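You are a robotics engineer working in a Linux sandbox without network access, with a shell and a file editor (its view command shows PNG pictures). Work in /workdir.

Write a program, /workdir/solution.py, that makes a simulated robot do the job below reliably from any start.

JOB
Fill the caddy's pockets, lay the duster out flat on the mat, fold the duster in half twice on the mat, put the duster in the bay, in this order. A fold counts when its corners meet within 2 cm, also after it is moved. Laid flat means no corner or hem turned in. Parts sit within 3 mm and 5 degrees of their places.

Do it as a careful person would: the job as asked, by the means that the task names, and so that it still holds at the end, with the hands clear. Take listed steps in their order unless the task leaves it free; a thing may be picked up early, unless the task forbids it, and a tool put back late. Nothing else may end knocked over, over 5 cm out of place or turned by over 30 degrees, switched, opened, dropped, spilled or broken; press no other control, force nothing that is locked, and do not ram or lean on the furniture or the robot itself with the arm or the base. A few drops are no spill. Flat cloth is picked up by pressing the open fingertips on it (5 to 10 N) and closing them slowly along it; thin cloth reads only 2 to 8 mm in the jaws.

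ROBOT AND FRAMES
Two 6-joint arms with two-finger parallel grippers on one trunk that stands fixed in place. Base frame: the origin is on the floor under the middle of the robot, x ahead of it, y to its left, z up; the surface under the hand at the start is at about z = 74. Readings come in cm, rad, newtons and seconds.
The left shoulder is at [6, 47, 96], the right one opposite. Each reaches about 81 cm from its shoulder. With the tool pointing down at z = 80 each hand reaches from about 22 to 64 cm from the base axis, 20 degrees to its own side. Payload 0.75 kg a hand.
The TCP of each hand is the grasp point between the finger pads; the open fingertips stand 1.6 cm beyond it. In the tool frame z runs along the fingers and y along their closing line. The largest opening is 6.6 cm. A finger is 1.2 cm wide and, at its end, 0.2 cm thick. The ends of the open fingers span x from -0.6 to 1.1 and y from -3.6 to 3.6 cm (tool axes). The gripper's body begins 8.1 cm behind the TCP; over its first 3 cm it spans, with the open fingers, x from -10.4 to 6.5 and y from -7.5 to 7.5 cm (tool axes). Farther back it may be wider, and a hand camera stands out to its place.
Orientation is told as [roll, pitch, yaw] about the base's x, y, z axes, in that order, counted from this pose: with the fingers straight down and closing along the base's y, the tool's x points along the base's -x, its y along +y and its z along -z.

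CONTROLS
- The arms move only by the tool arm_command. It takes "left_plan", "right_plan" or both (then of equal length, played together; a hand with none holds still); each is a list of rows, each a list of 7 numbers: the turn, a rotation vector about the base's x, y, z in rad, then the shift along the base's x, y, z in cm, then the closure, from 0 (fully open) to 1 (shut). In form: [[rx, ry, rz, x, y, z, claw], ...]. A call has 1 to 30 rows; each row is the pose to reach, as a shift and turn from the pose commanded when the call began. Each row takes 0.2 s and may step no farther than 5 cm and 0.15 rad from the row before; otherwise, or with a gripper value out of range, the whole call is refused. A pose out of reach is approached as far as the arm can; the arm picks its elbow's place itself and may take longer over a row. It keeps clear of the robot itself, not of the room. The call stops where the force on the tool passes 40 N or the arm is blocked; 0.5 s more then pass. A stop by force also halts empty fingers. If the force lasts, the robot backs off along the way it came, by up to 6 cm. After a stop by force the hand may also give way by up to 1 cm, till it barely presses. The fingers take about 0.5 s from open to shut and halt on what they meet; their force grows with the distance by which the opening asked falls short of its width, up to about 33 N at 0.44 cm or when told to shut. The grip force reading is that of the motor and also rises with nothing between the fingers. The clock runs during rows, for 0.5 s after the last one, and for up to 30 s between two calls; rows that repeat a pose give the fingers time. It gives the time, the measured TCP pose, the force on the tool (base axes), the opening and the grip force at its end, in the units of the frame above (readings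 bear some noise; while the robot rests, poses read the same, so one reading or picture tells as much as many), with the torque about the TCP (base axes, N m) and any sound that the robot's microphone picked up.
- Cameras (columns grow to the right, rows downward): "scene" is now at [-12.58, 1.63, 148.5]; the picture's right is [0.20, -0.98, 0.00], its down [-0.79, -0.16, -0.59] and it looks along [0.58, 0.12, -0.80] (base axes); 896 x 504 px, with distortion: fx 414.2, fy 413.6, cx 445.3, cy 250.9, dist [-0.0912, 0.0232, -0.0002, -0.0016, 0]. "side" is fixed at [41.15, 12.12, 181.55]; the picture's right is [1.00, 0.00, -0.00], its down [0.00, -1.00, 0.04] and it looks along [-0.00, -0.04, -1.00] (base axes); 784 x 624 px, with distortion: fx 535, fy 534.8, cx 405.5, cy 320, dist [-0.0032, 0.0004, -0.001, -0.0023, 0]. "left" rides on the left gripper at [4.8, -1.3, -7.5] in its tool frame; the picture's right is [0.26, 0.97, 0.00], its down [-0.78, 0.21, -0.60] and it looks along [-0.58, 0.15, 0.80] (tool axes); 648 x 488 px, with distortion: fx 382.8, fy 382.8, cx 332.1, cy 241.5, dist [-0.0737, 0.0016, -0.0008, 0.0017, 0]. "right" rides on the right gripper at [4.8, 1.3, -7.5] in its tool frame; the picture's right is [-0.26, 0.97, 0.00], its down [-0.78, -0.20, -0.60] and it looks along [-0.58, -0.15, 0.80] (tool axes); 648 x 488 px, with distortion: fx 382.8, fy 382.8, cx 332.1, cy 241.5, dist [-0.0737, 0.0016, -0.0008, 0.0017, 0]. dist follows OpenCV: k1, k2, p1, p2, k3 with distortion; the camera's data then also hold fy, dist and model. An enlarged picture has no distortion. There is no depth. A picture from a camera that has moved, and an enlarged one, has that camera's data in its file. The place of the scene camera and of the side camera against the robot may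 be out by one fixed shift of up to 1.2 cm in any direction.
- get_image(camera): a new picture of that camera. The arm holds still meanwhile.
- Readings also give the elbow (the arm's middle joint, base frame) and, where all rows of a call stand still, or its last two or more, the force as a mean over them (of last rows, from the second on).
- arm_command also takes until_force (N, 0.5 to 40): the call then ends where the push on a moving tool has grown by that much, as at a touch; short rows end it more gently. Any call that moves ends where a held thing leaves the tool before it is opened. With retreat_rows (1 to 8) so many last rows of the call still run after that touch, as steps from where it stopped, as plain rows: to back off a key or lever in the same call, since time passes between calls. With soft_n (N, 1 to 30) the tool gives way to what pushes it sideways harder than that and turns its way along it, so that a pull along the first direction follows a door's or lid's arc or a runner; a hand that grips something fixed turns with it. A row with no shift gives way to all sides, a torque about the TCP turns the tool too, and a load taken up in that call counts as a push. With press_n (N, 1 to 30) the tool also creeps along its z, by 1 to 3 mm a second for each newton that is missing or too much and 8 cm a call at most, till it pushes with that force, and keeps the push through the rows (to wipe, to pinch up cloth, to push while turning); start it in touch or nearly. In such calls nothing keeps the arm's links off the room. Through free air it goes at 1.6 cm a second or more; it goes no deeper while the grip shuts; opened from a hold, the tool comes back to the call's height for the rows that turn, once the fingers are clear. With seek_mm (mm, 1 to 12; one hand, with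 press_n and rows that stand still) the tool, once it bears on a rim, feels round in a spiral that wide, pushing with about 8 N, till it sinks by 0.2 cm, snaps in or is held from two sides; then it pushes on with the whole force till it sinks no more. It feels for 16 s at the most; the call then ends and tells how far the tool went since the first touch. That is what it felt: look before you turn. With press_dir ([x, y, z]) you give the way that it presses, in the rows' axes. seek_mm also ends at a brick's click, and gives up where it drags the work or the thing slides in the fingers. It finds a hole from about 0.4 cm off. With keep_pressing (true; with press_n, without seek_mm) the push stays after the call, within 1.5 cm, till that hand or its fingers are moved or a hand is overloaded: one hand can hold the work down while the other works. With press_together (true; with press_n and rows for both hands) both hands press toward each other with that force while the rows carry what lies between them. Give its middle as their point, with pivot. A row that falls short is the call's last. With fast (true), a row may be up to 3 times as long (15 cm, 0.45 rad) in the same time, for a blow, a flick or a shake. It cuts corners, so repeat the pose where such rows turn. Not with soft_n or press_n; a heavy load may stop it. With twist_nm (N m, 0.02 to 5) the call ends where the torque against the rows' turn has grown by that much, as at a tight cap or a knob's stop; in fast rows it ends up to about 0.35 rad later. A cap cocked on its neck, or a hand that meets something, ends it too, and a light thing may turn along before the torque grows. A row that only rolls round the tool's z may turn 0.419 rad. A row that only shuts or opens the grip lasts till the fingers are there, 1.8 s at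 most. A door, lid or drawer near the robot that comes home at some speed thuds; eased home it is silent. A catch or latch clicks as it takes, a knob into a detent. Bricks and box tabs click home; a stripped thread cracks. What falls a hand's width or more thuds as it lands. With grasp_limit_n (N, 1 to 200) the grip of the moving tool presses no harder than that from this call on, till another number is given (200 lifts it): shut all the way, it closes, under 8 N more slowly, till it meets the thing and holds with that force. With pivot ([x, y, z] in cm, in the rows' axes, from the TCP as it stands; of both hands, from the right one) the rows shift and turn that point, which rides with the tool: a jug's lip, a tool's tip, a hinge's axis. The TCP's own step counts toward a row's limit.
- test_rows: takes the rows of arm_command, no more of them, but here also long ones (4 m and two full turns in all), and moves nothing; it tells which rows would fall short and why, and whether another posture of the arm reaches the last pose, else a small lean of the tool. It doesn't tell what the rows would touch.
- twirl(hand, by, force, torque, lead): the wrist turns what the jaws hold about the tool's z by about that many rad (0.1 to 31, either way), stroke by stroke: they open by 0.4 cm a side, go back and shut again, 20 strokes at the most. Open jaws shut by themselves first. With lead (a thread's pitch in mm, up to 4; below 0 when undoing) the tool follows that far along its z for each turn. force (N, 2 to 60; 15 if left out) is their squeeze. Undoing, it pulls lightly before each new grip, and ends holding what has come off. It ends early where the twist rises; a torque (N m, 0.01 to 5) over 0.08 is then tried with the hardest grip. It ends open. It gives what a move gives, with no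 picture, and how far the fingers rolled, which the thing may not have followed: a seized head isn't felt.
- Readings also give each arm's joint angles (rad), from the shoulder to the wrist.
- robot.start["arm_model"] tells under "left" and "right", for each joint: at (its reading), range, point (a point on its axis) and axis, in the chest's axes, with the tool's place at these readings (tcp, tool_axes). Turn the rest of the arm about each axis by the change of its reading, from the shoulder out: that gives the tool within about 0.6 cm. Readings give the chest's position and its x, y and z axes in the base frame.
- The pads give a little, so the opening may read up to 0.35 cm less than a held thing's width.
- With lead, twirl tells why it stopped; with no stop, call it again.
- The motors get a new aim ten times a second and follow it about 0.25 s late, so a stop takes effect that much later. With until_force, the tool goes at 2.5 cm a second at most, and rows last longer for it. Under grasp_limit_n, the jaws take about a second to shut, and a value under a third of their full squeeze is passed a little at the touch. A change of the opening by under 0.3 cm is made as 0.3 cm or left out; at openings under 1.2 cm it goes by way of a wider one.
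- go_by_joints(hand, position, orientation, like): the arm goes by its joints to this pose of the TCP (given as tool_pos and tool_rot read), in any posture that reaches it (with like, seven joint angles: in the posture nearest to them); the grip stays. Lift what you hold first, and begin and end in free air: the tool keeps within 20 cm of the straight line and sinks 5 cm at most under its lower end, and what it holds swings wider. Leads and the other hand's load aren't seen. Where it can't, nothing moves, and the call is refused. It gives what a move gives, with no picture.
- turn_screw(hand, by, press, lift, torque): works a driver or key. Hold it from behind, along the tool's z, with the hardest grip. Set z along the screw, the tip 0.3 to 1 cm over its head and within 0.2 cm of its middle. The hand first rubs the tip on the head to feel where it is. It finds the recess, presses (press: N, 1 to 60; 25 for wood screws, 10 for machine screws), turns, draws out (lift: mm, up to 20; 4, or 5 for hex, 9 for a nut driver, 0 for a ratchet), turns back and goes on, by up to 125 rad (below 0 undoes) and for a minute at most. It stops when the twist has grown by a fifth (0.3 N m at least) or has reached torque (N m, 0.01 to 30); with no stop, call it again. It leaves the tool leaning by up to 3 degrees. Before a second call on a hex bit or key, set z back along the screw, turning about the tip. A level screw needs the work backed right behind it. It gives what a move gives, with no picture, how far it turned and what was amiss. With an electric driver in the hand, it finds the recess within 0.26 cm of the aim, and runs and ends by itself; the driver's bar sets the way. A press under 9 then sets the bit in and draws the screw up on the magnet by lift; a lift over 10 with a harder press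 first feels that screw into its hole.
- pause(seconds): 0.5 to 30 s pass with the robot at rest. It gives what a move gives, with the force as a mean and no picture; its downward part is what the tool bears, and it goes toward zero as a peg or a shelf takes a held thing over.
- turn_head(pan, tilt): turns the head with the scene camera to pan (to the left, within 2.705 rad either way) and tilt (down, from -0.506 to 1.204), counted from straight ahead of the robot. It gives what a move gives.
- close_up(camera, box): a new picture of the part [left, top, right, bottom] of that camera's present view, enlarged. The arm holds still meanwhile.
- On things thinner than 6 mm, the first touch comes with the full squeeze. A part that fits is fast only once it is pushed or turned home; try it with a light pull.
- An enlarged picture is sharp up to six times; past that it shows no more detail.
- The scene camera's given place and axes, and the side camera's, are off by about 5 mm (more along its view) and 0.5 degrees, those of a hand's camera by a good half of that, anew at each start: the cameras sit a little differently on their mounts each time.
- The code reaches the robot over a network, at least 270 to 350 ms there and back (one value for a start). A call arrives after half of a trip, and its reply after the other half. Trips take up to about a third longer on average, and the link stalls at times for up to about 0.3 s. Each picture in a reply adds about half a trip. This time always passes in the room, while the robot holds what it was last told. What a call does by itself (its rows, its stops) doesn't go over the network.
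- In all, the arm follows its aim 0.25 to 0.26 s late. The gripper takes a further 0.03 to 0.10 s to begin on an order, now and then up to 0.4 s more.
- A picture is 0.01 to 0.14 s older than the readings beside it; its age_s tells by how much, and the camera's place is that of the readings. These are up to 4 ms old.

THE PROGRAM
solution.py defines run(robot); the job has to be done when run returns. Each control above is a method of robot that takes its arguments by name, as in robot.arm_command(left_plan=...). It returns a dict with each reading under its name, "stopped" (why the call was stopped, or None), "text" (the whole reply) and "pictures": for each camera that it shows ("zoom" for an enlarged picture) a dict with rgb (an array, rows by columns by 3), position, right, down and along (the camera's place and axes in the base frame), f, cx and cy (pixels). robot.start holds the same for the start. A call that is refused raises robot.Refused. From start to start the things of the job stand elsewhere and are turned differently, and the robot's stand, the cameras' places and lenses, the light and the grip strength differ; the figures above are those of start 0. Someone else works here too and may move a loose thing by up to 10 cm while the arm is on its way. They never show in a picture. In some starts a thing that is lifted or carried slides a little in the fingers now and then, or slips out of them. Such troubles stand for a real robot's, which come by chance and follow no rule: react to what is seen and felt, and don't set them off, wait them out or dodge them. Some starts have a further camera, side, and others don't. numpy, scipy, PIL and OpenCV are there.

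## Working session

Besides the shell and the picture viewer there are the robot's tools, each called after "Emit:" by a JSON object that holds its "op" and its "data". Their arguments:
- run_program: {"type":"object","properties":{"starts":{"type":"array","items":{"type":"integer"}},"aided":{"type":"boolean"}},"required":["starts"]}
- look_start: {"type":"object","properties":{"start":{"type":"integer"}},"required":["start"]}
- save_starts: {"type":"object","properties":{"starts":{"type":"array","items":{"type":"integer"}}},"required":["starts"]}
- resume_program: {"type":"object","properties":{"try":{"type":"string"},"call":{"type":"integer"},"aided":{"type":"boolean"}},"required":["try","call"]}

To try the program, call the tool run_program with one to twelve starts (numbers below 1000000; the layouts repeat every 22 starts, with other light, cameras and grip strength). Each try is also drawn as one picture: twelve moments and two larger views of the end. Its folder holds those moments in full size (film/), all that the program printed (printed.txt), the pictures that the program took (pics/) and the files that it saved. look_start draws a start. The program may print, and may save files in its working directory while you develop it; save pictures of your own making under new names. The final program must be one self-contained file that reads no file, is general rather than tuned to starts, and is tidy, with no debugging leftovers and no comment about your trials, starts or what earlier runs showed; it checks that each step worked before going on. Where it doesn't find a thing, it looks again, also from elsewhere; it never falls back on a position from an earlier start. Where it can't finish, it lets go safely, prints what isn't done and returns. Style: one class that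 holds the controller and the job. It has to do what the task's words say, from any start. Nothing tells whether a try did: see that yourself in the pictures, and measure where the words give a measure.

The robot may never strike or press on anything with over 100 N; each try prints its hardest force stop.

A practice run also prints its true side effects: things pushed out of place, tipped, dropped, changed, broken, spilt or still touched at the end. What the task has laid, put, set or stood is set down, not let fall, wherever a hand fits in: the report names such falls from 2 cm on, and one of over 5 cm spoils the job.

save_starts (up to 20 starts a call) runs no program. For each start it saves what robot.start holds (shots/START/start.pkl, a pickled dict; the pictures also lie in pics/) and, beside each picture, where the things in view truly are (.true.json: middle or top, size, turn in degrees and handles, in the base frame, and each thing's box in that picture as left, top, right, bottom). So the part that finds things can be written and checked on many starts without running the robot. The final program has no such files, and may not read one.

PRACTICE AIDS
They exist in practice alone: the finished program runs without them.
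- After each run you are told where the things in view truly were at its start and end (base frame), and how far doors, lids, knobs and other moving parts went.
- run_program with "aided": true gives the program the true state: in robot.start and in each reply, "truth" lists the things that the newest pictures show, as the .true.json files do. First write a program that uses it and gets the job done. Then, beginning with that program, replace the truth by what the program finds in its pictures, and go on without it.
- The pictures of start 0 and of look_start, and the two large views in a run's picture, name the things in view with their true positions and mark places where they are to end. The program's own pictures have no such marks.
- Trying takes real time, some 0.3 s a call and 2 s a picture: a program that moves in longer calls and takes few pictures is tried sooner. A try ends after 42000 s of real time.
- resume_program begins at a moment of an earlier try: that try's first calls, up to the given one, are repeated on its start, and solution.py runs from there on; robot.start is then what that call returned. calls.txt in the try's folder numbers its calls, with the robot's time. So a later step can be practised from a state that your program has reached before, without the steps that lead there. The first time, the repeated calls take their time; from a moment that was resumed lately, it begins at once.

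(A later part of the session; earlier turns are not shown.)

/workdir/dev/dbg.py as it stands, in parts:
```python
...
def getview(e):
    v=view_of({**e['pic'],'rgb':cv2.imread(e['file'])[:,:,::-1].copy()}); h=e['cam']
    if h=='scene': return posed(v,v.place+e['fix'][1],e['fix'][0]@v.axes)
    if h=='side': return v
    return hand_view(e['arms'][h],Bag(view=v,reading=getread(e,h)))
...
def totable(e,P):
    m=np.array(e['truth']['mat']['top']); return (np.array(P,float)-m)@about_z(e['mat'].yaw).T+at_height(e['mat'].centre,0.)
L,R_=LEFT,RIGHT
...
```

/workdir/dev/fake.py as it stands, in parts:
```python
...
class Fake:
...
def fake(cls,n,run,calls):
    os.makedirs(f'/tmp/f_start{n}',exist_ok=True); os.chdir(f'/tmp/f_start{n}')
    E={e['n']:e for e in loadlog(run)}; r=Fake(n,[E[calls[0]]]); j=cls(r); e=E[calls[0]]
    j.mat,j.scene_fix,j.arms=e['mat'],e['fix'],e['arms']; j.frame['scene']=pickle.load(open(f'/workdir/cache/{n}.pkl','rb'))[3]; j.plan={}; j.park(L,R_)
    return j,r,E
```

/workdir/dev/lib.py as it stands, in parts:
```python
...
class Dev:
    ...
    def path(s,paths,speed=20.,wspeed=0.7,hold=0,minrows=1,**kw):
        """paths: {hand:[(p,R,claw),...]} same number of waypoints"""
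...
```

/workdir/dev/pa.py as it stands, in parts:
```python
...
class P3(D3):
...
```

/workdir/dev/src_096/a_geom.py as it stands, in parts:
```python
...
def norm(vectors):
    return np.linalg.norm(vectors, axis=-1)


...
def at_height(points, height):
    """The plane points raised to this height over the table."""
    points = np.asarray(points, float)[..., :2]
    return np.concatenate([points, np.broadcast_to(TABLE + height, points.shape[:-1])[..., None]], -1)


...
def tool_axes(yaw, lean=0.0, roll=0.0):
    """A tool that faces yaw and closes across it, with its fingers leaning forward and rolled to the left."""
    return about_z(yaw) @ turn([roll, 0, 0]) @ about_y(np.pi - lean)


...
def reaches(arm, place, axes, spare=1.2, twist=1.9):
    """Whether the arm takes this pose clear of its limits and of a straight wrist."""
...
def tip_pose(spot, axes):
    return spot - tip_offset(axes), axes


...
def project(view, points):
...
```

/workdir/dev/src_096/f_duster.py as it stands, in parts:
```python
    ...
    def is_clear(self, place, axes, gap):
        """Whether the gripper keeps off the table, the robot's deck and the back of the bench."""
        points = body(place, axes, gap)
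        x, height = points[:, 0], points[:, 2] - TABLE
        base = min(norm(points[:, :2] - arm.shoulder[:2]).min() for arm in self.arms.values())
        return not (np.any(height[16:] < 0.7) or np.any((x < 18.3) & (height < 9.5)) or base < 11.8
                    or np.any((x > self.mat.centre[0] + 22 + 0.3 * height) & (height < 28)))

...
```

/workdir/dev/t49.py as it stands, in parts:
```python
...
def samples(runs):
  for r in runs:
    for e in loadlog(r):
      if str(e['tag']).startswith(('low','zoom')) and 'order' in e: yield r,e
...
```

```bash
cd /workdir; cat dev/cl3.py; cat dev/fake.py; cat dev/dbg.py | head -60; cat dev/lib.py | head -80
```

```text
from dbg import *
import job
class D3(Dbg):
    def play(s,rows,o):
        ok=super().play(rows,o)
        if 'short' in s.state['text']: s.note('   SHORT',' | '.join(l for l in s.state['text'].split('\n') if 'short' in l)[:300])
        return ok
    def take_up(s,hs):
        super().take_up(hs); s.note('  up',*[f"{h[0]} {s.tip(h)} o={s.opening(h)} g={s.state[h+'_grasp_force']}" for h in hs])
    def come_down(s,poses,*a):
        super().come_down(poses,*a)
        for h,(p,R) in poses.items(): s.plan.setdefault(h,p+tip_offset(R)); s.plan.setdefault(h+'y',R[:,1])
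        s.dump()
        s.note('  at',*[f"{h[0]} e={s.pose(h)[0]-p} lean={np.degrees(np.arcsin(-R[2,0])):.0f} F={s.state[h+'_wrist_force'][2]}" for h,(p,R) in poses.items()])
    def smooth_out(s,hs,*a):
        s.note('  down',*[f"{h[0]} {s.tip(h)} o={s.opening(h)}" for h in hs]); super().smooth_out(hs,*a)
    def pull_taut(s,hold,*a):
        super().pull_taut(hold,*a); s.note('  width %.1f'%hold.width)
    def best_pair(s,*a):
        b=super().best_pair(*a); s.note('pair',b and (round(b.merit,2),b.way)); return b
    def see_duster(s):
        d=super().see_duster(); s.plan={}
        if d is None: s.note('LOOK none'); return d
        s.log[-1]['plan']=s.plan; s.log[-1]['laid']=s.laid; s.log[-1]['tag']='duster'; s.dump()
        r=d.shape; t=s.truth.get('duster'); x=''
        if t:
            C=np.array(t['own_corners']); D=norm(C[:,None]-C[None]); x=f'true {t["lies_open"]} top {t["top_z"]-74:.1f} {[round(float(D[i,k]),1) for i,k in((0,1),(1,2),(2,3),(3,0),(0,2),(1,3))]}'
        s.note(f'LOOK {d.area/CLOTH**2:.2f} at',r.centre-s.mat.centre,r.sides,'%.0f'%np.degrees(r.yaw),r.blunt,'%.2f %.2f'%(r.stray,r.skew),x); s.save(f's{s.n}.pkl'); return d
    def dump(s): pickle.dump(s.log,open('log.pkl','wb'))
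    def save(s,name):
        for v in s.frame.values(): v.maps.clear()
        pickle.dump({k:v for k,v in vars(s).items() if k not in('robot','out','log','shots')},open(name,'wb'))
"a kinematic stand-in for the robot, to catch errors in dev code"
import sys; sys.path.insert(0,'/workdir/dev')
from dbg import *
class Fake:
    def __init__(s,n,pics):
        s.start=pickle.load(open(f'/workdir/shots/{n}/start.pkl','rb')); s.st={k:v for k,v in s.start.items() if k!='pictures'}; s.pics=pics; s.rows=0
    def reply(s,**k): return {**s.st,'stopped':None,'text':'','pictures':{},**k}
    def arm_command(s,**k):
        for h in SIDE:
            if h+'_plan' in k:
                P=np.array(k[h+'_plan']); assert len(P)<=30; D=np.diff(np.vstack([np.zeros(7),P]),axis=0); assert norm(D[:,3:6]).max()<5.01
                r=P[-1]; s.st[h+'_tool_pos']=np.array(s.st[h+'_tool_pos'])+r[3:6]
                s.st[h+'_tool_rot']=(Rotation.from_rotvec(r[:3])*Rotation.from_euler('xyz',s.st[h+'_tool_rot'])).as_euler('xyz')
                s.st[h+'_opening']=max(.4,(1-r[6])*FULL_GAP); s.st[h+'_grasp_force']=30
        s.st['t']+=.2*len(P)+.9; return s.reply()
    def pause(s,seconds): return s.reply()
    def turn_head(s,**k): return s.reply()
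    def get_image(s,camera,**k):
        e=s.pics[0]; return s.reply(pictures={camera:{**e['pic'],'rgb':cv2.imread(e['file'])[:,:,::-1].copy()}},truth=list(e['truth'].values()))
    def close_up(s,camera,box):
        r=s.get_image(camera); r['pictures']['zoom']=r['pictures'][camera]; return r
def fake(cls,n,run,calls):
    os.makedirs(f'/tmp/f_start{n}',exist_ok=True); os.chdir(f'/tmp/f_start{n}')
    E={e['n']:e for e in loadlog(run)}; r=Fake(n,[E[calls[0]]]); j=cls(r); e=E[calls[0]]
    j.mat,j.scene_fix,j.arms=e['mat'],e['fix'],e['arms']; j.frame['scene']=pickle.load(open(f'/workdir/cache/{n}.pkl','rb'))[3]; j.plan={}; j.park(L,R_)
    return j,r,E
import sys,time,pickle,os
from job import *
np.set_printoptions(precision=2, suppress=True, linewidth=200)
cv2.setNumThreads(1)
class Dbg(CaddyJob):
    def __init__(s,robot):
        s.out=open('log.txt','w'); s.n=0; s.t0=time.time(); s.truth={}; s.log=[]; s.tag=None
        st=robot.start
        if 'arm_model' not in st:
            s.robot=robot; return
        s.keep(st); super().__init__(robot)
    def keep(s,r):
        for t in r.get('truth') or []: s.truth[t['name']]=t
    def call(s,c,**k):
        r=super().call(c,**k); s.n+=1; s.keep(r)
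        if r.get('stopped') and 'until_force' not in k: s.note('   STOPPED '+str(r['stopped']))
        if c in('get_image','close_up'):
            P=next(iter(r['pictures'].values()))
            s.log.append(dict(n=s.n,cam=k['camera'],tag=s.tag,pic={a:b for a,b in P.items() if a!='rgb'},read={a:b for a,b in s.state.items() if a not in('pictures','text','truth')},truth=dict(s.truth),fix=s.scene_fix,arms={h:Bag(**vars(a)) for h,a in s.arms.items()},mat=s.mat,gap=dict(s.gap)))
            pickle.dump(s.log,open('log.pkl','wb'))
        return r
    def note(s,*a): print(f"[{s.n}|p{len(s.log)}|t{s.state['t']:.0f}|r{time.time()-s.t0:.0f}]",*a,file=s.out,flush=True)
    def show(s,tag,*hs):
        s.note(tag,*(f"{h[0]}: p={s.pose(h)[0]} e={s.pose(h)[0]-s.goal(h)[0]} F={s.state[h+'_wrist_force']} o={s.opening(h)} g={s.state[h+'_grasp_force']}" for h in hs))
    def side(s,pts):
        w=s.frame['side']; px=project(w,pts).reshape(-1,2); size=np.array(w.rgb.shape[1::-1])
        lo=np.clip(px.min(0),0,size-40); hi=np.clip(px.max(0),lo+39,size)
        return s.grab('side',[int(v) for v in np.r_[lo,hi]])
    def save(s,name=None):
        d={k:v for k,v in vars(s).items() if k not in('robot','out','log','shots')}
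        pickle.dump(d,open(name or f'state{s.n}.pkl','wb')); s.note('saved state')
    def restore(s,name):
        st=s.robot.start; vars(s).update(pickle.load(open(name,'rb'))); s.t0=time.time(); s.shots={h:[] for h in SIDE}
    def off(s):
        "table frame minus true frame, at the mat"
        return np.r_[s.mat.centre-np.array(s.truth['mat']['top'][:2]),0]
    def to_table(s,P):
        P=np.array(P,float); m=np.array(s.truth['mat']['top']); return (P-m)@about_z(s.mat.yaw).T+at_height(s.mat.centre,0.)
    def dus(s,tag=''):
        d=s.truth['duster']; s.note('duster',tag,d['own_corners'],'open',d['lies_open'],'top',d['top_z']); return s.to_table(d['own_corners'])
def box(c,r,h=0.):
    return at_height(np.array(c)[:2]+r*np.array([[1,1],[1,-1],[-1,1],[-1,-1.]]),h)
def loadlog(run):
    import glob
    run=sorted(glob.glob(f'/workdir/runs/{run}' if 'start' in run else f'/workdir/runs/{run}*'))[0]
    log=pickle.load(open(run+'/log.pkl','rb')); fs=[f for f in sorted(glob.glob(run+'/pics/*.png'),key=lambda f:int(os.path.basename(f).split('_')[0])) if not os.path.basename(f).startswith('000')]
    for e,f in zip(log,fs[len(fs)-len(log):] if 0<len(fs)-len(log)<3 else fs): e['file']=f
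    return log
def getview(e):
    v=view_of({**e['pic'],'rgb':cv2.imread(e['file'])[:,:,::-1].copy()}); h=e['cam']
    if h=='scene': return posed(v,v.place+e['fix'][1],e['fix'][0]@v.axes)
    if h=='side': return v
    return hand_view(e['arms'][h],Bag(view=v,reading=getread(e,h)))
def getread(e,h): return np.array(e['read'][h+'_tool_pos']),Rotation.from_euler('xyz',e['read'][h+'_tool_rot']).as_matrix()@DOWNWARD
def getpose(e,h): return true_pose(e['arms'][h],*getread(e,h))
def totable(e,P):
    m=np.array(e['truth']['mat']['top']); return (np.array(P,float)-m)@about_z(e['mat'].yaw).T+at_height(e['mat'].centre,0.)
L,R_=LEFT,RIGHT
def start_no(): 
    import re
import time, pickle, numpy as np, cv2
from scipy.spatial.transform import Rotation as Rot, Slerp
np.set_printoptions(precision=2, suppress=True, linewidth=200)
R0=np.diag([-1.,1,-1])
SH={'left':np.array([6,47,96.]),'right':np.array([6,-47,96.])}
def rv(v): return Rot.from_rotvec(v).as_matrix()
def lg(R): return Rot.from_matrix(R).as_rotvec()
def tool(yaw=0,tilt=0,az=None):
    """yaw of the tool, then leaning so that fingers point toward azimuth az"""
    az=yaw if az is None else az
    return rv(tilt*np.array([np.sin(az),-np.cos(az),0]))@rv([0,0,yaw])@R0
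def rad_az(h,p): return np.arctan2(p[1]-SH[h][1],p[0]-SH[h][0])
def need_tilt(h,p,lim=58.5):
    az=rad_az(h,p)
    for t in np.arange(0,1.4,0.02):
        w=np.array(p)-20*tool(az,t)[:,2]
        if np.linalg.norm(w-SH[h])<lim: return t
    return None
class Dev:
    def __init__(s,robot):
        s.r=robot; s.last=None; s.n=0; s.log=[]; s.t0=time.time(); s.truth={}
        st=robot.start
        s.take(st)
        if s.last is None: s.call('pause',seconds=0.5)
        s.cmd={h:s.pose(h) for h in SH}
        s.claw={h:(1. if s.last[h+'_grasp_force']>5 else max(0,1-s.last[h+'_opening']/6.59)) for h in SH}
    def take(s,r):
        if 'left_tool_pos' in r: s.last=r
        for t in r.get('truth') or []: s.truth[t['name']]=t
    def call(s,name,**k):
        r=getattr(s.r,name)(**k); s.n+=1; s.take(r); return r
    def pose(s,h):
        return np.array(s.last[h+'_tool_pos']),Rot.from_euler('xyz',s.last[h+'_tool_rot']).as_matrix()@R0
    def show(s,tag,*hs):
        L=s.last
        print(f"[{s.n}] t={L['t']} real={time.time()-s.t0:.0f} {tag}",*(f"{h[0]}: p={s.pose(h)[0]} e={s.pose(h)[0]-s.cmd[h][0]} F={L[h+'_wrist_force']} o={L[h+'_opening']} g={L[h+'_grasp_force']}" for h in hs),L['stopped'] or '',flush=True)
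    def path(s,paths,speed=20.,wspeed=0.7,hold=0,minrows=1,**kw):
        """paths: {hand:[(p,R,claw),...]} same number of waypoints"""
        hs=list(paths); cur={h:(s.cmd[h][0],s.cmd[h][1],s.claw[h]) for h in hs}; seq={h:[] for h in hs}
        for i in range(len(paths[hs[0]])):
            n=minrows; nx={}
            for h in hs:
                p,R,c=(list(paths[h][i])+[None,None])[:3]
                nx[h]=(cur[h][0] if p is None else np.array(p,float),cur[h][1] if R is None else R,cur[h][2] if c is None else c)
                n=max(n,np.linalg.norm(nx[h][0]-cur[h][0])/(speed*.2),np.linalg.norm(lg(nx[h][1]@cur[h][1].T))/(wspeed*.2))
            n=int(np.ceil(n-1e-6))
            for h in hs:
                a,b=cur[h],nx[h]; w=lg(b[1]@a[1].T)
                for k in range(1,n+1):
                    u=k/n; seq[h].append((a[0]+u*(b[0]-a[0]),rv(u*w)@a[1],a[2]+u*(b[2]-a[2])))
            cur=nx
        for h in hs: seq[h]+=[seq[h][-1]]*hold
        N=len(seq[hs[0]])
        for i in range(0,N,30):
            k={h+'_plan':[[*map(float,lg(R@s.cmd[h][1].T)),*map(float,p-s.cmd[h][0]),float(np.clip(c,0,1))] for p,R,c in seq[h][i:i+30]] for h in hs}
            r=s.call('arm_command',**k,**kw)
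            for h in hs:
                p,R,c=seq[h][min(N,i+30)-1]; s.cmd[h]=(p,R); s.claw[h]=c
                if r['stopped'] or 'press_n' in kw or 'soft_n' in kw: s.cmd[h]=s.pose(h)
            if r['stopped']: break
        return r
    def go(s,h,p=None,R=None,c=None,**kw): return s.path({h:[(p,R,c)]},**kw)
    def settle(s,h,p,R,n=1):
        for i in range(n):
            m,M=s.pose(h); s.go(h,s.cmd[h][0]+(p-m),R@M.T@s.cmd[h][1])
    def pic(s,cam,box=None,tag=None):
        r=s.call('get_image',camera=cam) if box is None else s.call('close_up',camera=cam,box=[int(b) for b in box])
        P=r['pictures'][cam if box is None else 'zoom']
        s.log.append(dict(n=s.n,cam=cam,tag=tag,pic={k:v for k,v in P.items() if k!='rgb'},read={k:v for k,v in s.last.items() if k not in('pictures','text')},truth=dict(s.truth),cmd=dict(s.cmd)))
        pickle.dump(s.log,open('log.pkl','wb'))
        return P
    def look(s,cam,c,half,tag=None):
        P=s.full[cam]; u=project(P,np.array([c],float))[0]; d=(np.array(c)-P['position'])@P['along']; r=half*P['f']/d
        H,W=P['rgb'].shape[:2]
        return s.pic(cam,[max(0,u[0]-r*1.25),max(0,u[1]-r),min(W,u[0]+r*1.25),min(H,u[1]+r)],tag)
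    def dus(s,tag=''):
        d=s.truth['duster']; print('   duster',tag,{k:v for k,v in d.items() if k not in('name','corners','box')},flush=True); return np.array(d['own_corners'])
def project(P,X):
    d=np.asarray(X,float)-P['position']; z=d@P['along']; x=d@P['right']/z; y=d@P['down']/z
    if 'dist' in P:
```

```bash
cd /workdir; grep -n "def fold_across" -B45 -A40 dev/f_052.py | cut -c1-170; for d in runs/052_start*; do echo == $d; grep -E "FOLD|fold2|ER4|packet|GRIP|up [lr] .*o=0\.[3-9]" $d/log.txt | tail -8 | cut -c1-190; done
```

```text
344-            duster = self.see_duster()
345-            if duster is None:
346-                return None
347-            poses = self.first_fold_pinches(duster.shape)
348-            if poses:
349-                return poses
350-            passes.append((self.open_further(duster, passes), duster.area))
351-        return None
352-
353-    def has_time(self):
354-        return self.state["t"] < TIME_LIMIT
355-
356-    # ------------------------------------------------------------ folding
357-
358-    def is_on_mat(self, shape):
359-        return bool(np.abs((shape.corners - self.mat.centre) @ about_z(self.mat.yaw)[:2, :2]).max() < MAT_HALF + 0.5)
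360-
361-    def first_fold_pinches(self, shape):
362-        """Pinches at both ends of the flat duster's middle line, or None if it doesn't lie right."""
363-        if not (has_shape(shape, CLOTH, CLOTH, 1.15) and self.is_on_mat(shape) and abs(shape.yaw) < 0.35):
364-            return None
365-        ends = {LEFT: shape.corners[:2].mean(0), RIGHT: shape.corners[2:].mean(0)}
366-        line = heading(ends[LEFT] - ends[RIGHT])
367-        poses = {hand: self.stance(hand, at_height(ends[hand] - 2.2 * SIDE[hand] * toward(line), 0.3),
368-                                   line - np.pi * (hand == LEFT), 0.3) for hand in SIDE}
369-        return poses if all(poses.values()) else None
370-
371-    def fold_lengthwise(self, poses):
372-        """Hang the duster from its middle line and lay it down with the crease toward the robot."""
373-        if not self.pinch(poses):
374-            self.put_back(*SIDE)
375-            return
376-        hold, end = Bag(facing=True), np.array([max(self.mat.centre[0] - 14, 34.0), self.work_centre()[1]])
377-        self.hang_between(hold, end + [19, 0], 15.5, speed=10, rest=3)
378-        self.lay_down(self.apart(hold, [(end + [back, 0], height)
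379-                                        for back, height in ((14, 11.5), (8, 9.5), (1.5, 4.5), (0, 3.2), (0, 1.0))]), 10)
380-        self.let_go(SIDE, np.array([-3.5, 0]))
381-        self.laid = [end + [0, side * hold.width / 2] for side in (1, -1)]
382-
383-    def lead_packet(self, hand, end, yaw, points, speed=10):
384-        """Lead the packet by its crease toward an end, through points (distance before it, height, roll)."""
385-        left = across(toward(yaw))
386-        self.lay_down({hand: [(end + back * left, height, tool_axes(yaw, 0.0, roll), -SIDE[hand] * left)
387-                              for back, height, roll in points]}, speed)
388-
389:    def fold_across(self, strip, roll=0.6):
390-        """Fold the strip in half toward the caddy.
391-
392-        A pinch takes only the upper layer, except at the crease. So a ridge is raised there first;
393-        it runs across both layers, and the fingers then close on it at the strip's middle.
394-        """
395-        hand, middle = LEFT if strip.centre[1] > 3 else RIGHT, strip.corners.mean(0)
396-        crease = strip.corners[1:3].mean(0) + 1.2 * toward(strip.yaw)
397-        crease = self.stance(hand, at_height(crease, 0.3), strip.yaw, gap=6.5)
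398-        ridge = self.stance(hand, at_height(middle, 0.45), strip.yaw)
399-        if not (crease and ridge and self.pinch({hand: crease}, 6.5, middle)):
400-            self.park(hand)
401-            return
402-        self.travel({hand: [(crease[0] + 4 * UP,), (crease[0] + 0.5 * UP,), (None, None, 2.0), (crease[0] + 6 * UP,)]}, speed=7)
403-        self.straddle(hand, ridge, 4.5)
404-        if self.opening(hand) < 0.32:
405-            self.put_back(hand)
406-            return
407-        end = np.maximum(self.mat.centre - [9.5, 7], [37, 6 if hand == LEFT else -30])
408-        self.carry({hand: [(middle, 11.0, ridge[1]), (end + [0, 22], 16.0, tool_axes(0.0), (0, -SIDE[hand]))]}, speed=10, rest=3)
409-        self.lead_packet(hand, end, 0.0, ((19, 12.5, 0.3 * roll), (7, 8.5, 0.7 * roll), (1.5, 3.4, roll), (0, 1.2, roll)))
410-        self.let_go([hand], np.array([0, -3.5]))
411-        self.laid = [end + [side * CLOTH / 4, 0] for side in (1, -1)]
412-
413-    def see_shape(self):
414-        duster = self.see_duster()
415-        return duster and duster.shape
416-
417-    def fold_twice(self):
418-        """Lay the duster flat and fold it, beginning anew where a fold goes wrong. The packet's shape, or None."""
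419-        for poses in iter(self.lay_flat, None):
420-            self.fold_lengthwise(poses)
421-            shape = self.see_shape()
422-            for _ in range(3):
423-                if not (shape and is_strip(shape) and self.is_on_mat(shape)):
424-                    break
425-                self.fold_across(shape)
426-                shape = self.see_shape()
427-                if shape and is_packet(shape) and self.is_on_mat(shape):
428-                    return shape
429-        return None
== runs/052_start0
[470|p60|t1088|r4265]   up l [34.92 15.87 75.52] o=0.42 g=33.1
[476|p60|t1101|r4310]   up l [40.81 15.73 76.  ] o=0.37 g=33.6
[486|p63|t1118|r4389] ERR fold2 max 2.1 top 2.7 | inL [-0.01 -0.5  -0.1 ] | inR [-0.4   0.21 -0.2 ] | outR [ 1.08 -1.32 -0.2 ]
[495|p64|t1141|r4451]   up l [42.45 11.73 75.3 ] o=0.42 g=33.2
[512|p68|t1175|r4576]   up r [38.71  4.79 75.49] o=0.3 g=33.1
[540|p70|t1279|r5120]   up l [55.18  9.71 74.88] o=0.51 g=7.6 r [33.88  6.03 75.2 ] o=0.0 g=25.4
[562|p71|t1340|r5416]   up l [33.38 10.32 75.87] o=0.69 g=25.5 r [33.13 -7.29 75.45] o=0.22 g=32.8
[630|p75|t1489|r6346] FOLD1
== runs/052_start1
[130|p38|t288|r569]   up l [44.07 31.01 75.6 ] o=0.43 g=32.7
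[457|p56|t1034|r4038] FOLD1
[472|p57|t1070|r4221] FOLD2 0.9
[483|p57|t1102|r4359]   up l [39.34 11.33 76.01] o=0.34 g=12.1
[493|p60|t1120|r4444] ERR fold2 max 2.6 top 2.8 | inL [-1.4   0.49  0.3 ] | inR [-1.6  -0.01  0.  ] | outR [-0.88 -2.01  0.1 ]
[532|p66|t1227|r4877]   up l [41.98 18.96 76.8 ] o=0.19 g=32.7 r [43.25  7.5  75.62] o=0.4 g=5.9
[568|p68|t1313|r5330]   up l [32.87  6.2  75.12] o=0.98 g=30.5 r [ 39.46 -13.7   75.33] o=0.0 g=25.2
== runs/052_start10
[318|p45|t732|r2484]   up r [38.15 -9.04 75.91] o=0.32 g=25.9
[328|p48|t749|r2594] ERR fold2 max 2.4 top 2.8 | inL [-1.9  0.6 -0.5] | inR [-1.1  0.1 -0.5] | outR [-0.5 -1.4 -0.4]
[337|p49|t771|r2656]   up r [ 35.6  -16.82  75.14] o=0.36 g=25.9
[355|p53|t810|r2798]   up r [ 35.68 -23.04  75.52] o=0.32 g=26.0
[373|p55|t856|r3065]   up r [ 50.26 -60.73  75.65] o=0.32 g=26.7
[392|p58|t900|r3257]   up r [ 42.43 -16.96  74.87] o=0.36 g=25.8
[469|p65|t1103|r4348]   up l [49.54 13.71 74.84] o=0.36 g=26.3 r [34.97  1.02 74.94] o=0.24 g=26.3
[598|p72|t1416|r5850]   up l [36.59  6.17 75.77] o=0.24 g=26.1 r [36.92 -7.56 75.43] o=0.32 g=26.5
== runs/052_start13
[488|p56|t1083|r4427]   up l [49.25 -3.32 79.29] o=0.62 g=16.4 r [ 54.54 -18.93  74.46] o=0.24 g=28.2
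[631|p64|t1411|r5965] FOLD1
[646|p65|t1446|r6147] FOLD2 0.6
[651|p65|t1461|r6249]   up r [32.2  -9.08 75.21] o=0.41 g=28.0
[657|p65|t1474|r6339]   up r [38.03 -9.05 75.64] o=0.34 g=28.3
[667|p68|t1490|r6513] ERR fold2 max 8.1 top 3.1 | inL [-0.4 -0.4  0. ] | inR [-2.8   0.38  0.  ] | outR [-6.27 -5.14  0.  ]
[673|p69|t1513|r6677]   up l [31.   -9.23 74.62] o=0.72 g=14.2 r [ 33.7  -20.09  76.02] o=0.84 g=27.4
[689|p70|t1552|r6947]   up l [31.11  4.56 76.31] o=0.22 g=27.9 r [32.22 -5.22 76.24] o=0.79 g=19.2
== runs/052_start14
[152|p41|t342|r803]   up l [38.74 20.09 76.45] o=0.21 g=32.7 r [33.22 -0.77 76.08] o=0.38 g=32.7
[199|p43|t452|r1273]   up l [54.71 11.76 74.56] o=0.45 g=32.8
[347|p51|t781|r2798] FOLD1
[423|p56|t956|r3632] FOLD1
[700|p72|t1569|r6360] FOLD1
== runs/052_start16
[423|p61|t975|r3587] ERR fold2 max 1.4 top 2.5 | inL [-0.1  0.2 -0.1] | inR [-1.2   0.08 -0.8 ] | outR [-0.29 -0.61 -1.1 ]
[433|p62|t999|r3664]   up r [ 37.34 -12.87  75.43] o=0.32 g=32.8
[601|p75|t1370|r5447] FOLD1
[682|p80|t1556|r6466] FOLD1
[696|p81|t1590|r6657] FOLD2 0.9
[701|p81|t1610|r6752]   up r [32.93 -3.74 75.55] o=0.38 g=32.7
[707|p81|t1623|r6811]   up r [38.46 -3.34 75.66] o=0.32 g=33.1
[717|p84|t1640|r6919] ERR fold2 max 5.4 top 3.4 | inL [-1.71  0.57 -0.9 ] | inR [-0.59 -0.51 -0.9 ] | outR [-4.76 -2.29 -0.9 ]
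== runs/052_start3
[600|p67|t1390|r5300] FOLD1
[615|p68|t1426|r5446] FOLD2 0.6
[620|p68|t1446|r5533]   up l [34.41 12.31 75.58] o=0.32 g=27.3
[629|p68|t1503|r5877]   up l [40.3  12.05 75.55] o=0.42 g=5.2
[639|p71|t1522|r6012] ERR fold2 max 3.1 top 3.4 | inL [-0.6  0.6 -0.2] | inR [-1.    0.19 -0.3 ] | outR [-1.88 -2.21 -0.3 ]
[675|p77|t1607|r6331]   up l [47.71 16.47 76.56] o=0.8 g=19.0 r [44.19  5.13 75.86] o=0.22 g=26.9
== runs/052_start5
[221|p49|t484|r1266]   up l [34.38 12.2  75.18] o=0.43 g=29.7
[228|p49|t504|r1349]   up l [40.53 11.75 75.72] o=0.32 g=30.0
[238|p52|t522|r1422] ERR fold2 max 3.4 top 2.7 | inL [ 0.1  0.5 -0.8] | inR [-2.41 -1.59 -1.3 ] | outR [ 0.99 -1.4  -1.3 ]
[247|p53|t545|r1480]   up l [39.63  7.63 75.16] o=0.42 g=30.3
[265|p57|t582|r1592]   up r [41.2   3.59 76.97] o=0.34 g=30.3
[297|p61|t678|r2130]   up l [42.3   0.48 74.32] o=0.28 g=30.5 r [ 32.47 -13.58  75.76] o=0.31 g=29.7
[602|p78|t1402|r5602]   up l [30.38 20.14 75.77] o=0.17 g=30.1 r [32.43  2.25 74.45] o=0.71 g=18.7
[657|p81|t1524|r6325]   up l [32.33 22.43 75.72] o=0.0 g=23.3 r [34.84  3.24 74.6 ] o=0.41 g=30.1
== runs/052_start6
[592|p68|t1349|r5322] FOLD1
[606|p69|t1383|r5480] FOLD2 0.9
[611|p69|t1404|r5593]   up l [32.96  5.96 75.12] o=0.34 g=30.0
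[617|p69|t1417|r5664]   up l [38.67  6.25 75.57] o=0.31 g=30.1
[658|p73|t1514|r6274] FOLD1
[672|p74|t1548|r6436] FOLD2 0.6
[684|p74|t1578|r6599]   up l [38.17  6.59 75.72] o=0.31 g=30.0
[694|p76|t1602|r6692]   up l [40.97  7.94 75.31] o=0.4 g=30.3 r [38.68 -3.69 74.97] o=0.19 g=29.4
== runs/052_start7
[256|p61|t532|r1196]   up l [53.63 40.86 75.5 ] o=0.34 g=29.4
[273|p62|t586|r1427]   up l [38.36 22.7  74.72] o=0.3 g=29.6 r [47.83  3.55 74.24] o=0.0 g=22.9
[281|p62|t621|r1598]   up r [47.05  4.33 74.48] o=0.55 g=7.0
[586|p77|t1324|r5132]   up l [37.34 -9.54 77.3 ] o=0.33 g=29.7
== runs/052_start8
[386|p50|t902|r3376]   up l [38.64  6.8  75.73] o=0.34 g=32.8
[396|p53|t921|r3476] ERR fold2 max 1.7 top 2.4 | inL [ 0.2  0.1 -0.9] | inR [-0.5   0.29 -0.9 ] | outR [ 0.71 -0.89 -1.2 ]
[405|p54|t943|r3536]   up r [35.15  5.89 74.71] o=0.42 g=33.1
[423|p58|t980|r3670]   up r [39.66 -1.98 74.57] o=0.99 g=29.3
[441|p60|t1015|r3803]   up r [ 51.75 -39.83  75.79] o=0.3 g=33.1
[453|p63|t1062|r4110]   up r [ 57.85 -39.02  76.03] o=0.68 g=12.7
[477|p64|t1126|r4471]   up l [38.41 -9.41 74.75] o=0.3 g=33.0
[518|p66|t1239|r5120]   up l [48.2  11.6  75.22] o=0.34 g=32.8 r [48.49 -1.84 75.02] o=0.23 g=33.1
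== runs/052_start9
[577|p69|t1253|r5059] FOLD2 0.9
[582|p69|t1272|r5136]   up r [32.28 -3.79 75.1 ] o=0.32 g=32.2
[588|p69|t1288|r5219]   up r [37.87 -3.97 75.53] o=0.36 g=31.8
[598|p72|t1306|r5306] ERR fold2 max 4.3 top 2.7 | inL [ 2.6   0.69 -0.4 ] | inR [ 2.8  -0.01 -1.1 ] | outR [ 4.   -0.51 -1.6 ]
[625|p77|t1359|r5459]   up r [ 38.21 -17.5   75.12] o=0.94 g=29.3
[642|p79|t1391|r5601]   up r [ 49.13 -54.93  76.02] o=0.32 g=31.8
[759|p91|t1632|r6870] FOLD1
[774|p92|t1671|r7064] FOLD2 0.6
```

```bash
cd /workdir; cat > dev/t50.py <<'E'
import sys; sys.path.insert(0,'/workdir/dev')
from dbg import *
from t49 import samples
ims=[]
for r,e in samples(sys.argv[2:]):
    if sys.argv[1] not in e['tag'] and sys.argv[1]!='all': continue
    v=getview(e); C=totable(e,e['truth']['duster']['own_corners']); im=v.rgb[:,:,::-1].copy()
    for k,i in enumerate(e['order']):
        p=project(v,C[i]).astype(int); cv2.circle(im,tuple(map(int,p)),3,(255,0,0),1); cv2.putText(im,str(k+1),(int(p[0])+4,int(p[1])+4),0,.45,(255,0,0),1)
    im=cv2.resize(im,(660,int(660*im.shape[0]/im.shape[1]))); o=np.zeros((440,660,3),np.uint8); o[:min(440,len(im))]=im[:440]
    cv2.putText(o,f"{r} {e['n']} {e['tag']} {norm(C[:,None]-C[None]).max():.1f} cam {v.place-C.mean(0)}",(3,14),0,.45,(255,255,255),1); ims.append(o)
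ims+=[ims[0]*0]*(-len(ims)%3)
cv2.imwrite('v/s.png',np.vstack([np.hstack(ims[i:i+3]) for i in range(0,len(ims),3)]))
E
python3 dev/t50.py all 096_start8 096_start9 097_start5
```

```text
(no output)
```

View /workdir/v/s.png

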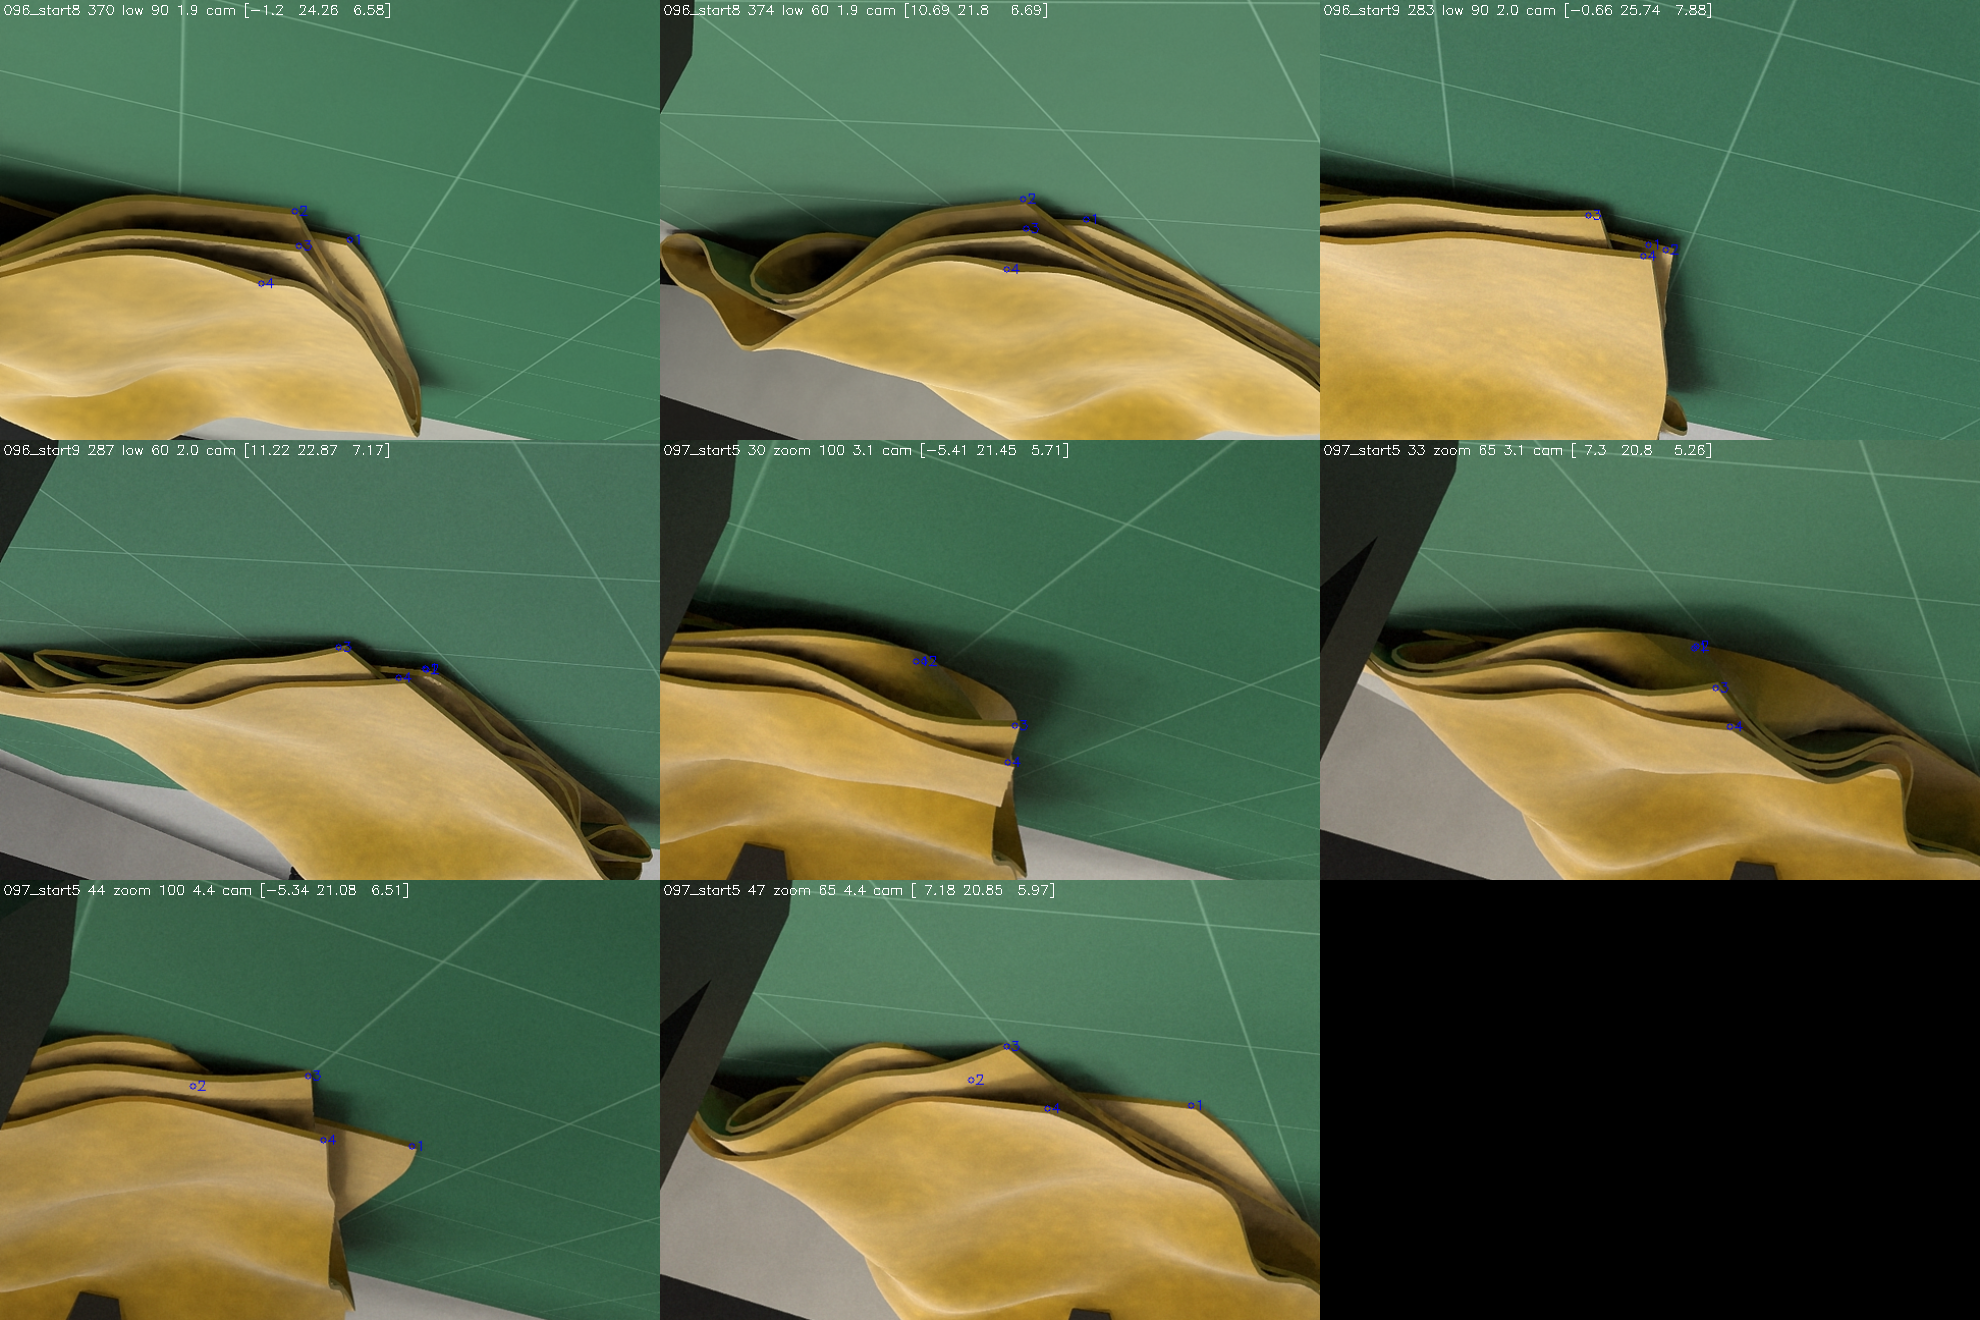

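```bash
cd /workdir; cat > dev/t51.py <<'E'
import sys; sys.path.insert(0,'/workdir/dev')
from fake import *
from pa import P3
Fake.Refused=ValueError
j,r,E=fake(P3,5,'096_start5',[275])
def top(h,p,z):
    ok=[r for r in np.arange(-.2,1.5,.05) if reaches(j.arms[h],*tip_pose(at_height(p,z),tool_axes(0,0,r))) and j.is_clear(*tip_pose(at_height(p,z),tool_axes(0,0,r)),0.)]
    return '%5.2f..%4.2f'%(ok[0],ok[-1]) if ok else '    none   '
for h,ys in((L,(2,6,9,12,15,19)),(R_,(-18,-12,-8,-3,2))):
  for x in(37,40):
    for y in ys: print(h,x,'%3d'%y,*[top(h,np.array([x,y+b]),z) for b,z in((24,16),(21,12),(12,9),(3.2,5.5),(1.5,3.2),(.6,1.3))])
E
python3 dev/t51.py; grep -n "def setup" -A22 dev/dbg.py; grep -n "def guarded" -A14 dev/dbg.py; grep -n "def look_down" -A16 src/e_caddy.py
```

```text
left 37   2 -0.20..1.20 -0.20..1.20 -0.20..0.85 -0.20..0.40 -0.20..0.30 -0.20..0.25
left 37   6 -0.20..1.35 -0.20..1.35 -0.20..1.05 -0.20..0.60 -0.20..0.50 -0.20..0.45
left 37   9 -0.20..1.45 -0.20..1.45 -0.20..1.15 -0.20..0.75 -0.20..0.65 -0.20..0.55
left 37  12 -0.20..1.45 -0.20..1.45 -0.20..1.25 -0.20..0.90 -0.20..0.80 -0.20..0.70
left 37  15 -0.20..1.45 -0.20..1.45 -0.20..1.35 -0.20..1.05 -0.20..0.90 -0.20..0.85
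left 37  19 -0.20..1.45 -0.20..1.45 -0.20..1.45 -0.20..1.25 -0.20..1.10 -0.20..0.95
left 40   2 -0.20..1.20 -0.20..1.15 -0.20..0.80 -0.20..0.30 -0.20..0.20 -0.20..0.15
left 40   6 -0.20..1.35 -0.20..1.30 -0.20..1.00 -0.20..0.50 -0.20..0.40 -0.20..0.35
left 40   9 -0.20..1.45 -0.20..1.40 -0.20..1.10 -0.20..0.65 -0.20..0.55 -0.20..0.50
left 40  12 -0.20..1.45 -0.20..1.45 -0.20..1.20 -0.20..0.80 -0.20..0.70 -0.20..0.60
left 40  15 -0.20..1.45 -0.20..1.45 -0.20..1.35 -0.20..0.95 -0.20..0.85 -0.20..0.75
left 40  19 -0.20..1.45 -0.20..1.45 -0.20..1.45 -0.20..1.15 -0.20..1.00 -0.20..0.90
right 37 -18  0.25..1.25  0.05..1.20 -0.20..1.25 -0.20..1.30 -0.20..1.10 -0.20..0.95
right 37 -12  0.50..1.30  0.30..1.20 -0.10..1.15 -0.20..1.25 -0.20..1.10 -0.20..0.95
right 37  -8  0.70..1.30  0.50..1.25  0.05..1.15 -0.20..1.15 -0.20..1.10 -0.20..0.95
right 37  -3  1.00..1.40  0.75..1.30  0.30..1.15 -0.15..1.10 -0.20..1.05 -0.20..0.95
right 37   2     none     1.15..1.30  0.55..1.20  0.10..1.10 -0.00..1.05 -0.05..0.95
right 40 -18  0.35..1.30  0.15..1.30 -0.20..1.35 -0.20..1.30 -0.20..1.10 -0.20..0.95
right 40 -12  0.60..1.35  0.40..1.30 -0.05..1.25 -0.20..1.30 -0.20..1.10 -0.20..0.95
right 40  -8  0.80..1.40  0.60..1.30  0.15..1.25 -0.20..1.25 -0.20..1.10 -0.20..0.95
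right 40  -3  1.15..1.45  0.90..1.35  0.40..1.25 -0.05..1.20 -0.15..1.10 -0.15..0.95
right 40   2     none        none     0.65..1.30  0.20..1.20  0.10..1.10  0.05..0.95
62:def setup(j):
63-    f=f'/workdir/cache/{start_no()}.pkl'; os.makedirs('/workdir/cache',exist_ok=True)
64-    j.park(L,R_)
65-    if os.path.exists(f):
66-        j.mat,j.scene_fix,errs,j.frame['scene']=pickle.load(open(f,'rb')); j.call('turn_head',pan=-0.1,tilt=0.9)
67-        for h in SIDE: j.arms[h].errors=errs[h]
68-    else:
69-        assert j.find_table()
70-        for h in (R_,L):
71-            j.tag='cal'; ok=j.calibrate(h); a=j.arms[h].errors
72-            j.note(h,ok,len(j.shots[h]),'%.2f'%j.refit_arm(h),np.degrees(a[:6]),a[6:12],np.degrees(a[12:])); j.park(h)
73-        j.frame['scene'].maps.clear()
74-        pickle.dump((j.mat,j.scene_fix,{h:j.arms[h].errors for h in SIDE},j.frame['scene']),open(f,'wb'))
75-    j.tag=None
76-def guarded(cls,body):
77-    def run(robot):
78-        import traceback
79-        j=cls(robot)
80-        try: body(j)
81-        except Exception: traceback.print_exc(file=j.out); j.out.flush(); print('EXC')
82-    return run
76:def guarded(cls,body):
77-    def run(robot):
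78-        import traceback
79-        j=cls(robot)
80-        try: body(j)
81-        except Exception: traceback.print_exc(file=j.out); j.out.flush(); print('EXC')
82-    return run
57:    def look_down(self, hand, spot):
58-        """The hand camera's picture of a spot on the bench, seen between the fingers, or None."""
59-        pose = self.viewpoint(hand, spot, (-13.5, 3 * SIDE[hand], 33))
60-        if pose is None:
61-            return None
62-        self.move(hand, *pose, FULL_GAP, speed=22, rest=3)
63-        view = self.glance(hand)
64-        self.park(hand)
65-        return view
66-
67-    def survey(self):
68-        """Find the caddy and the parts, with the hand's camera where the scene camera leaves a doubt."""
69-        view = self.locate_caddy()
70-        if view is None:
71-            return False
72-        hints, self.found = self.found, {}
73-        self.recognise(view, hints)
```

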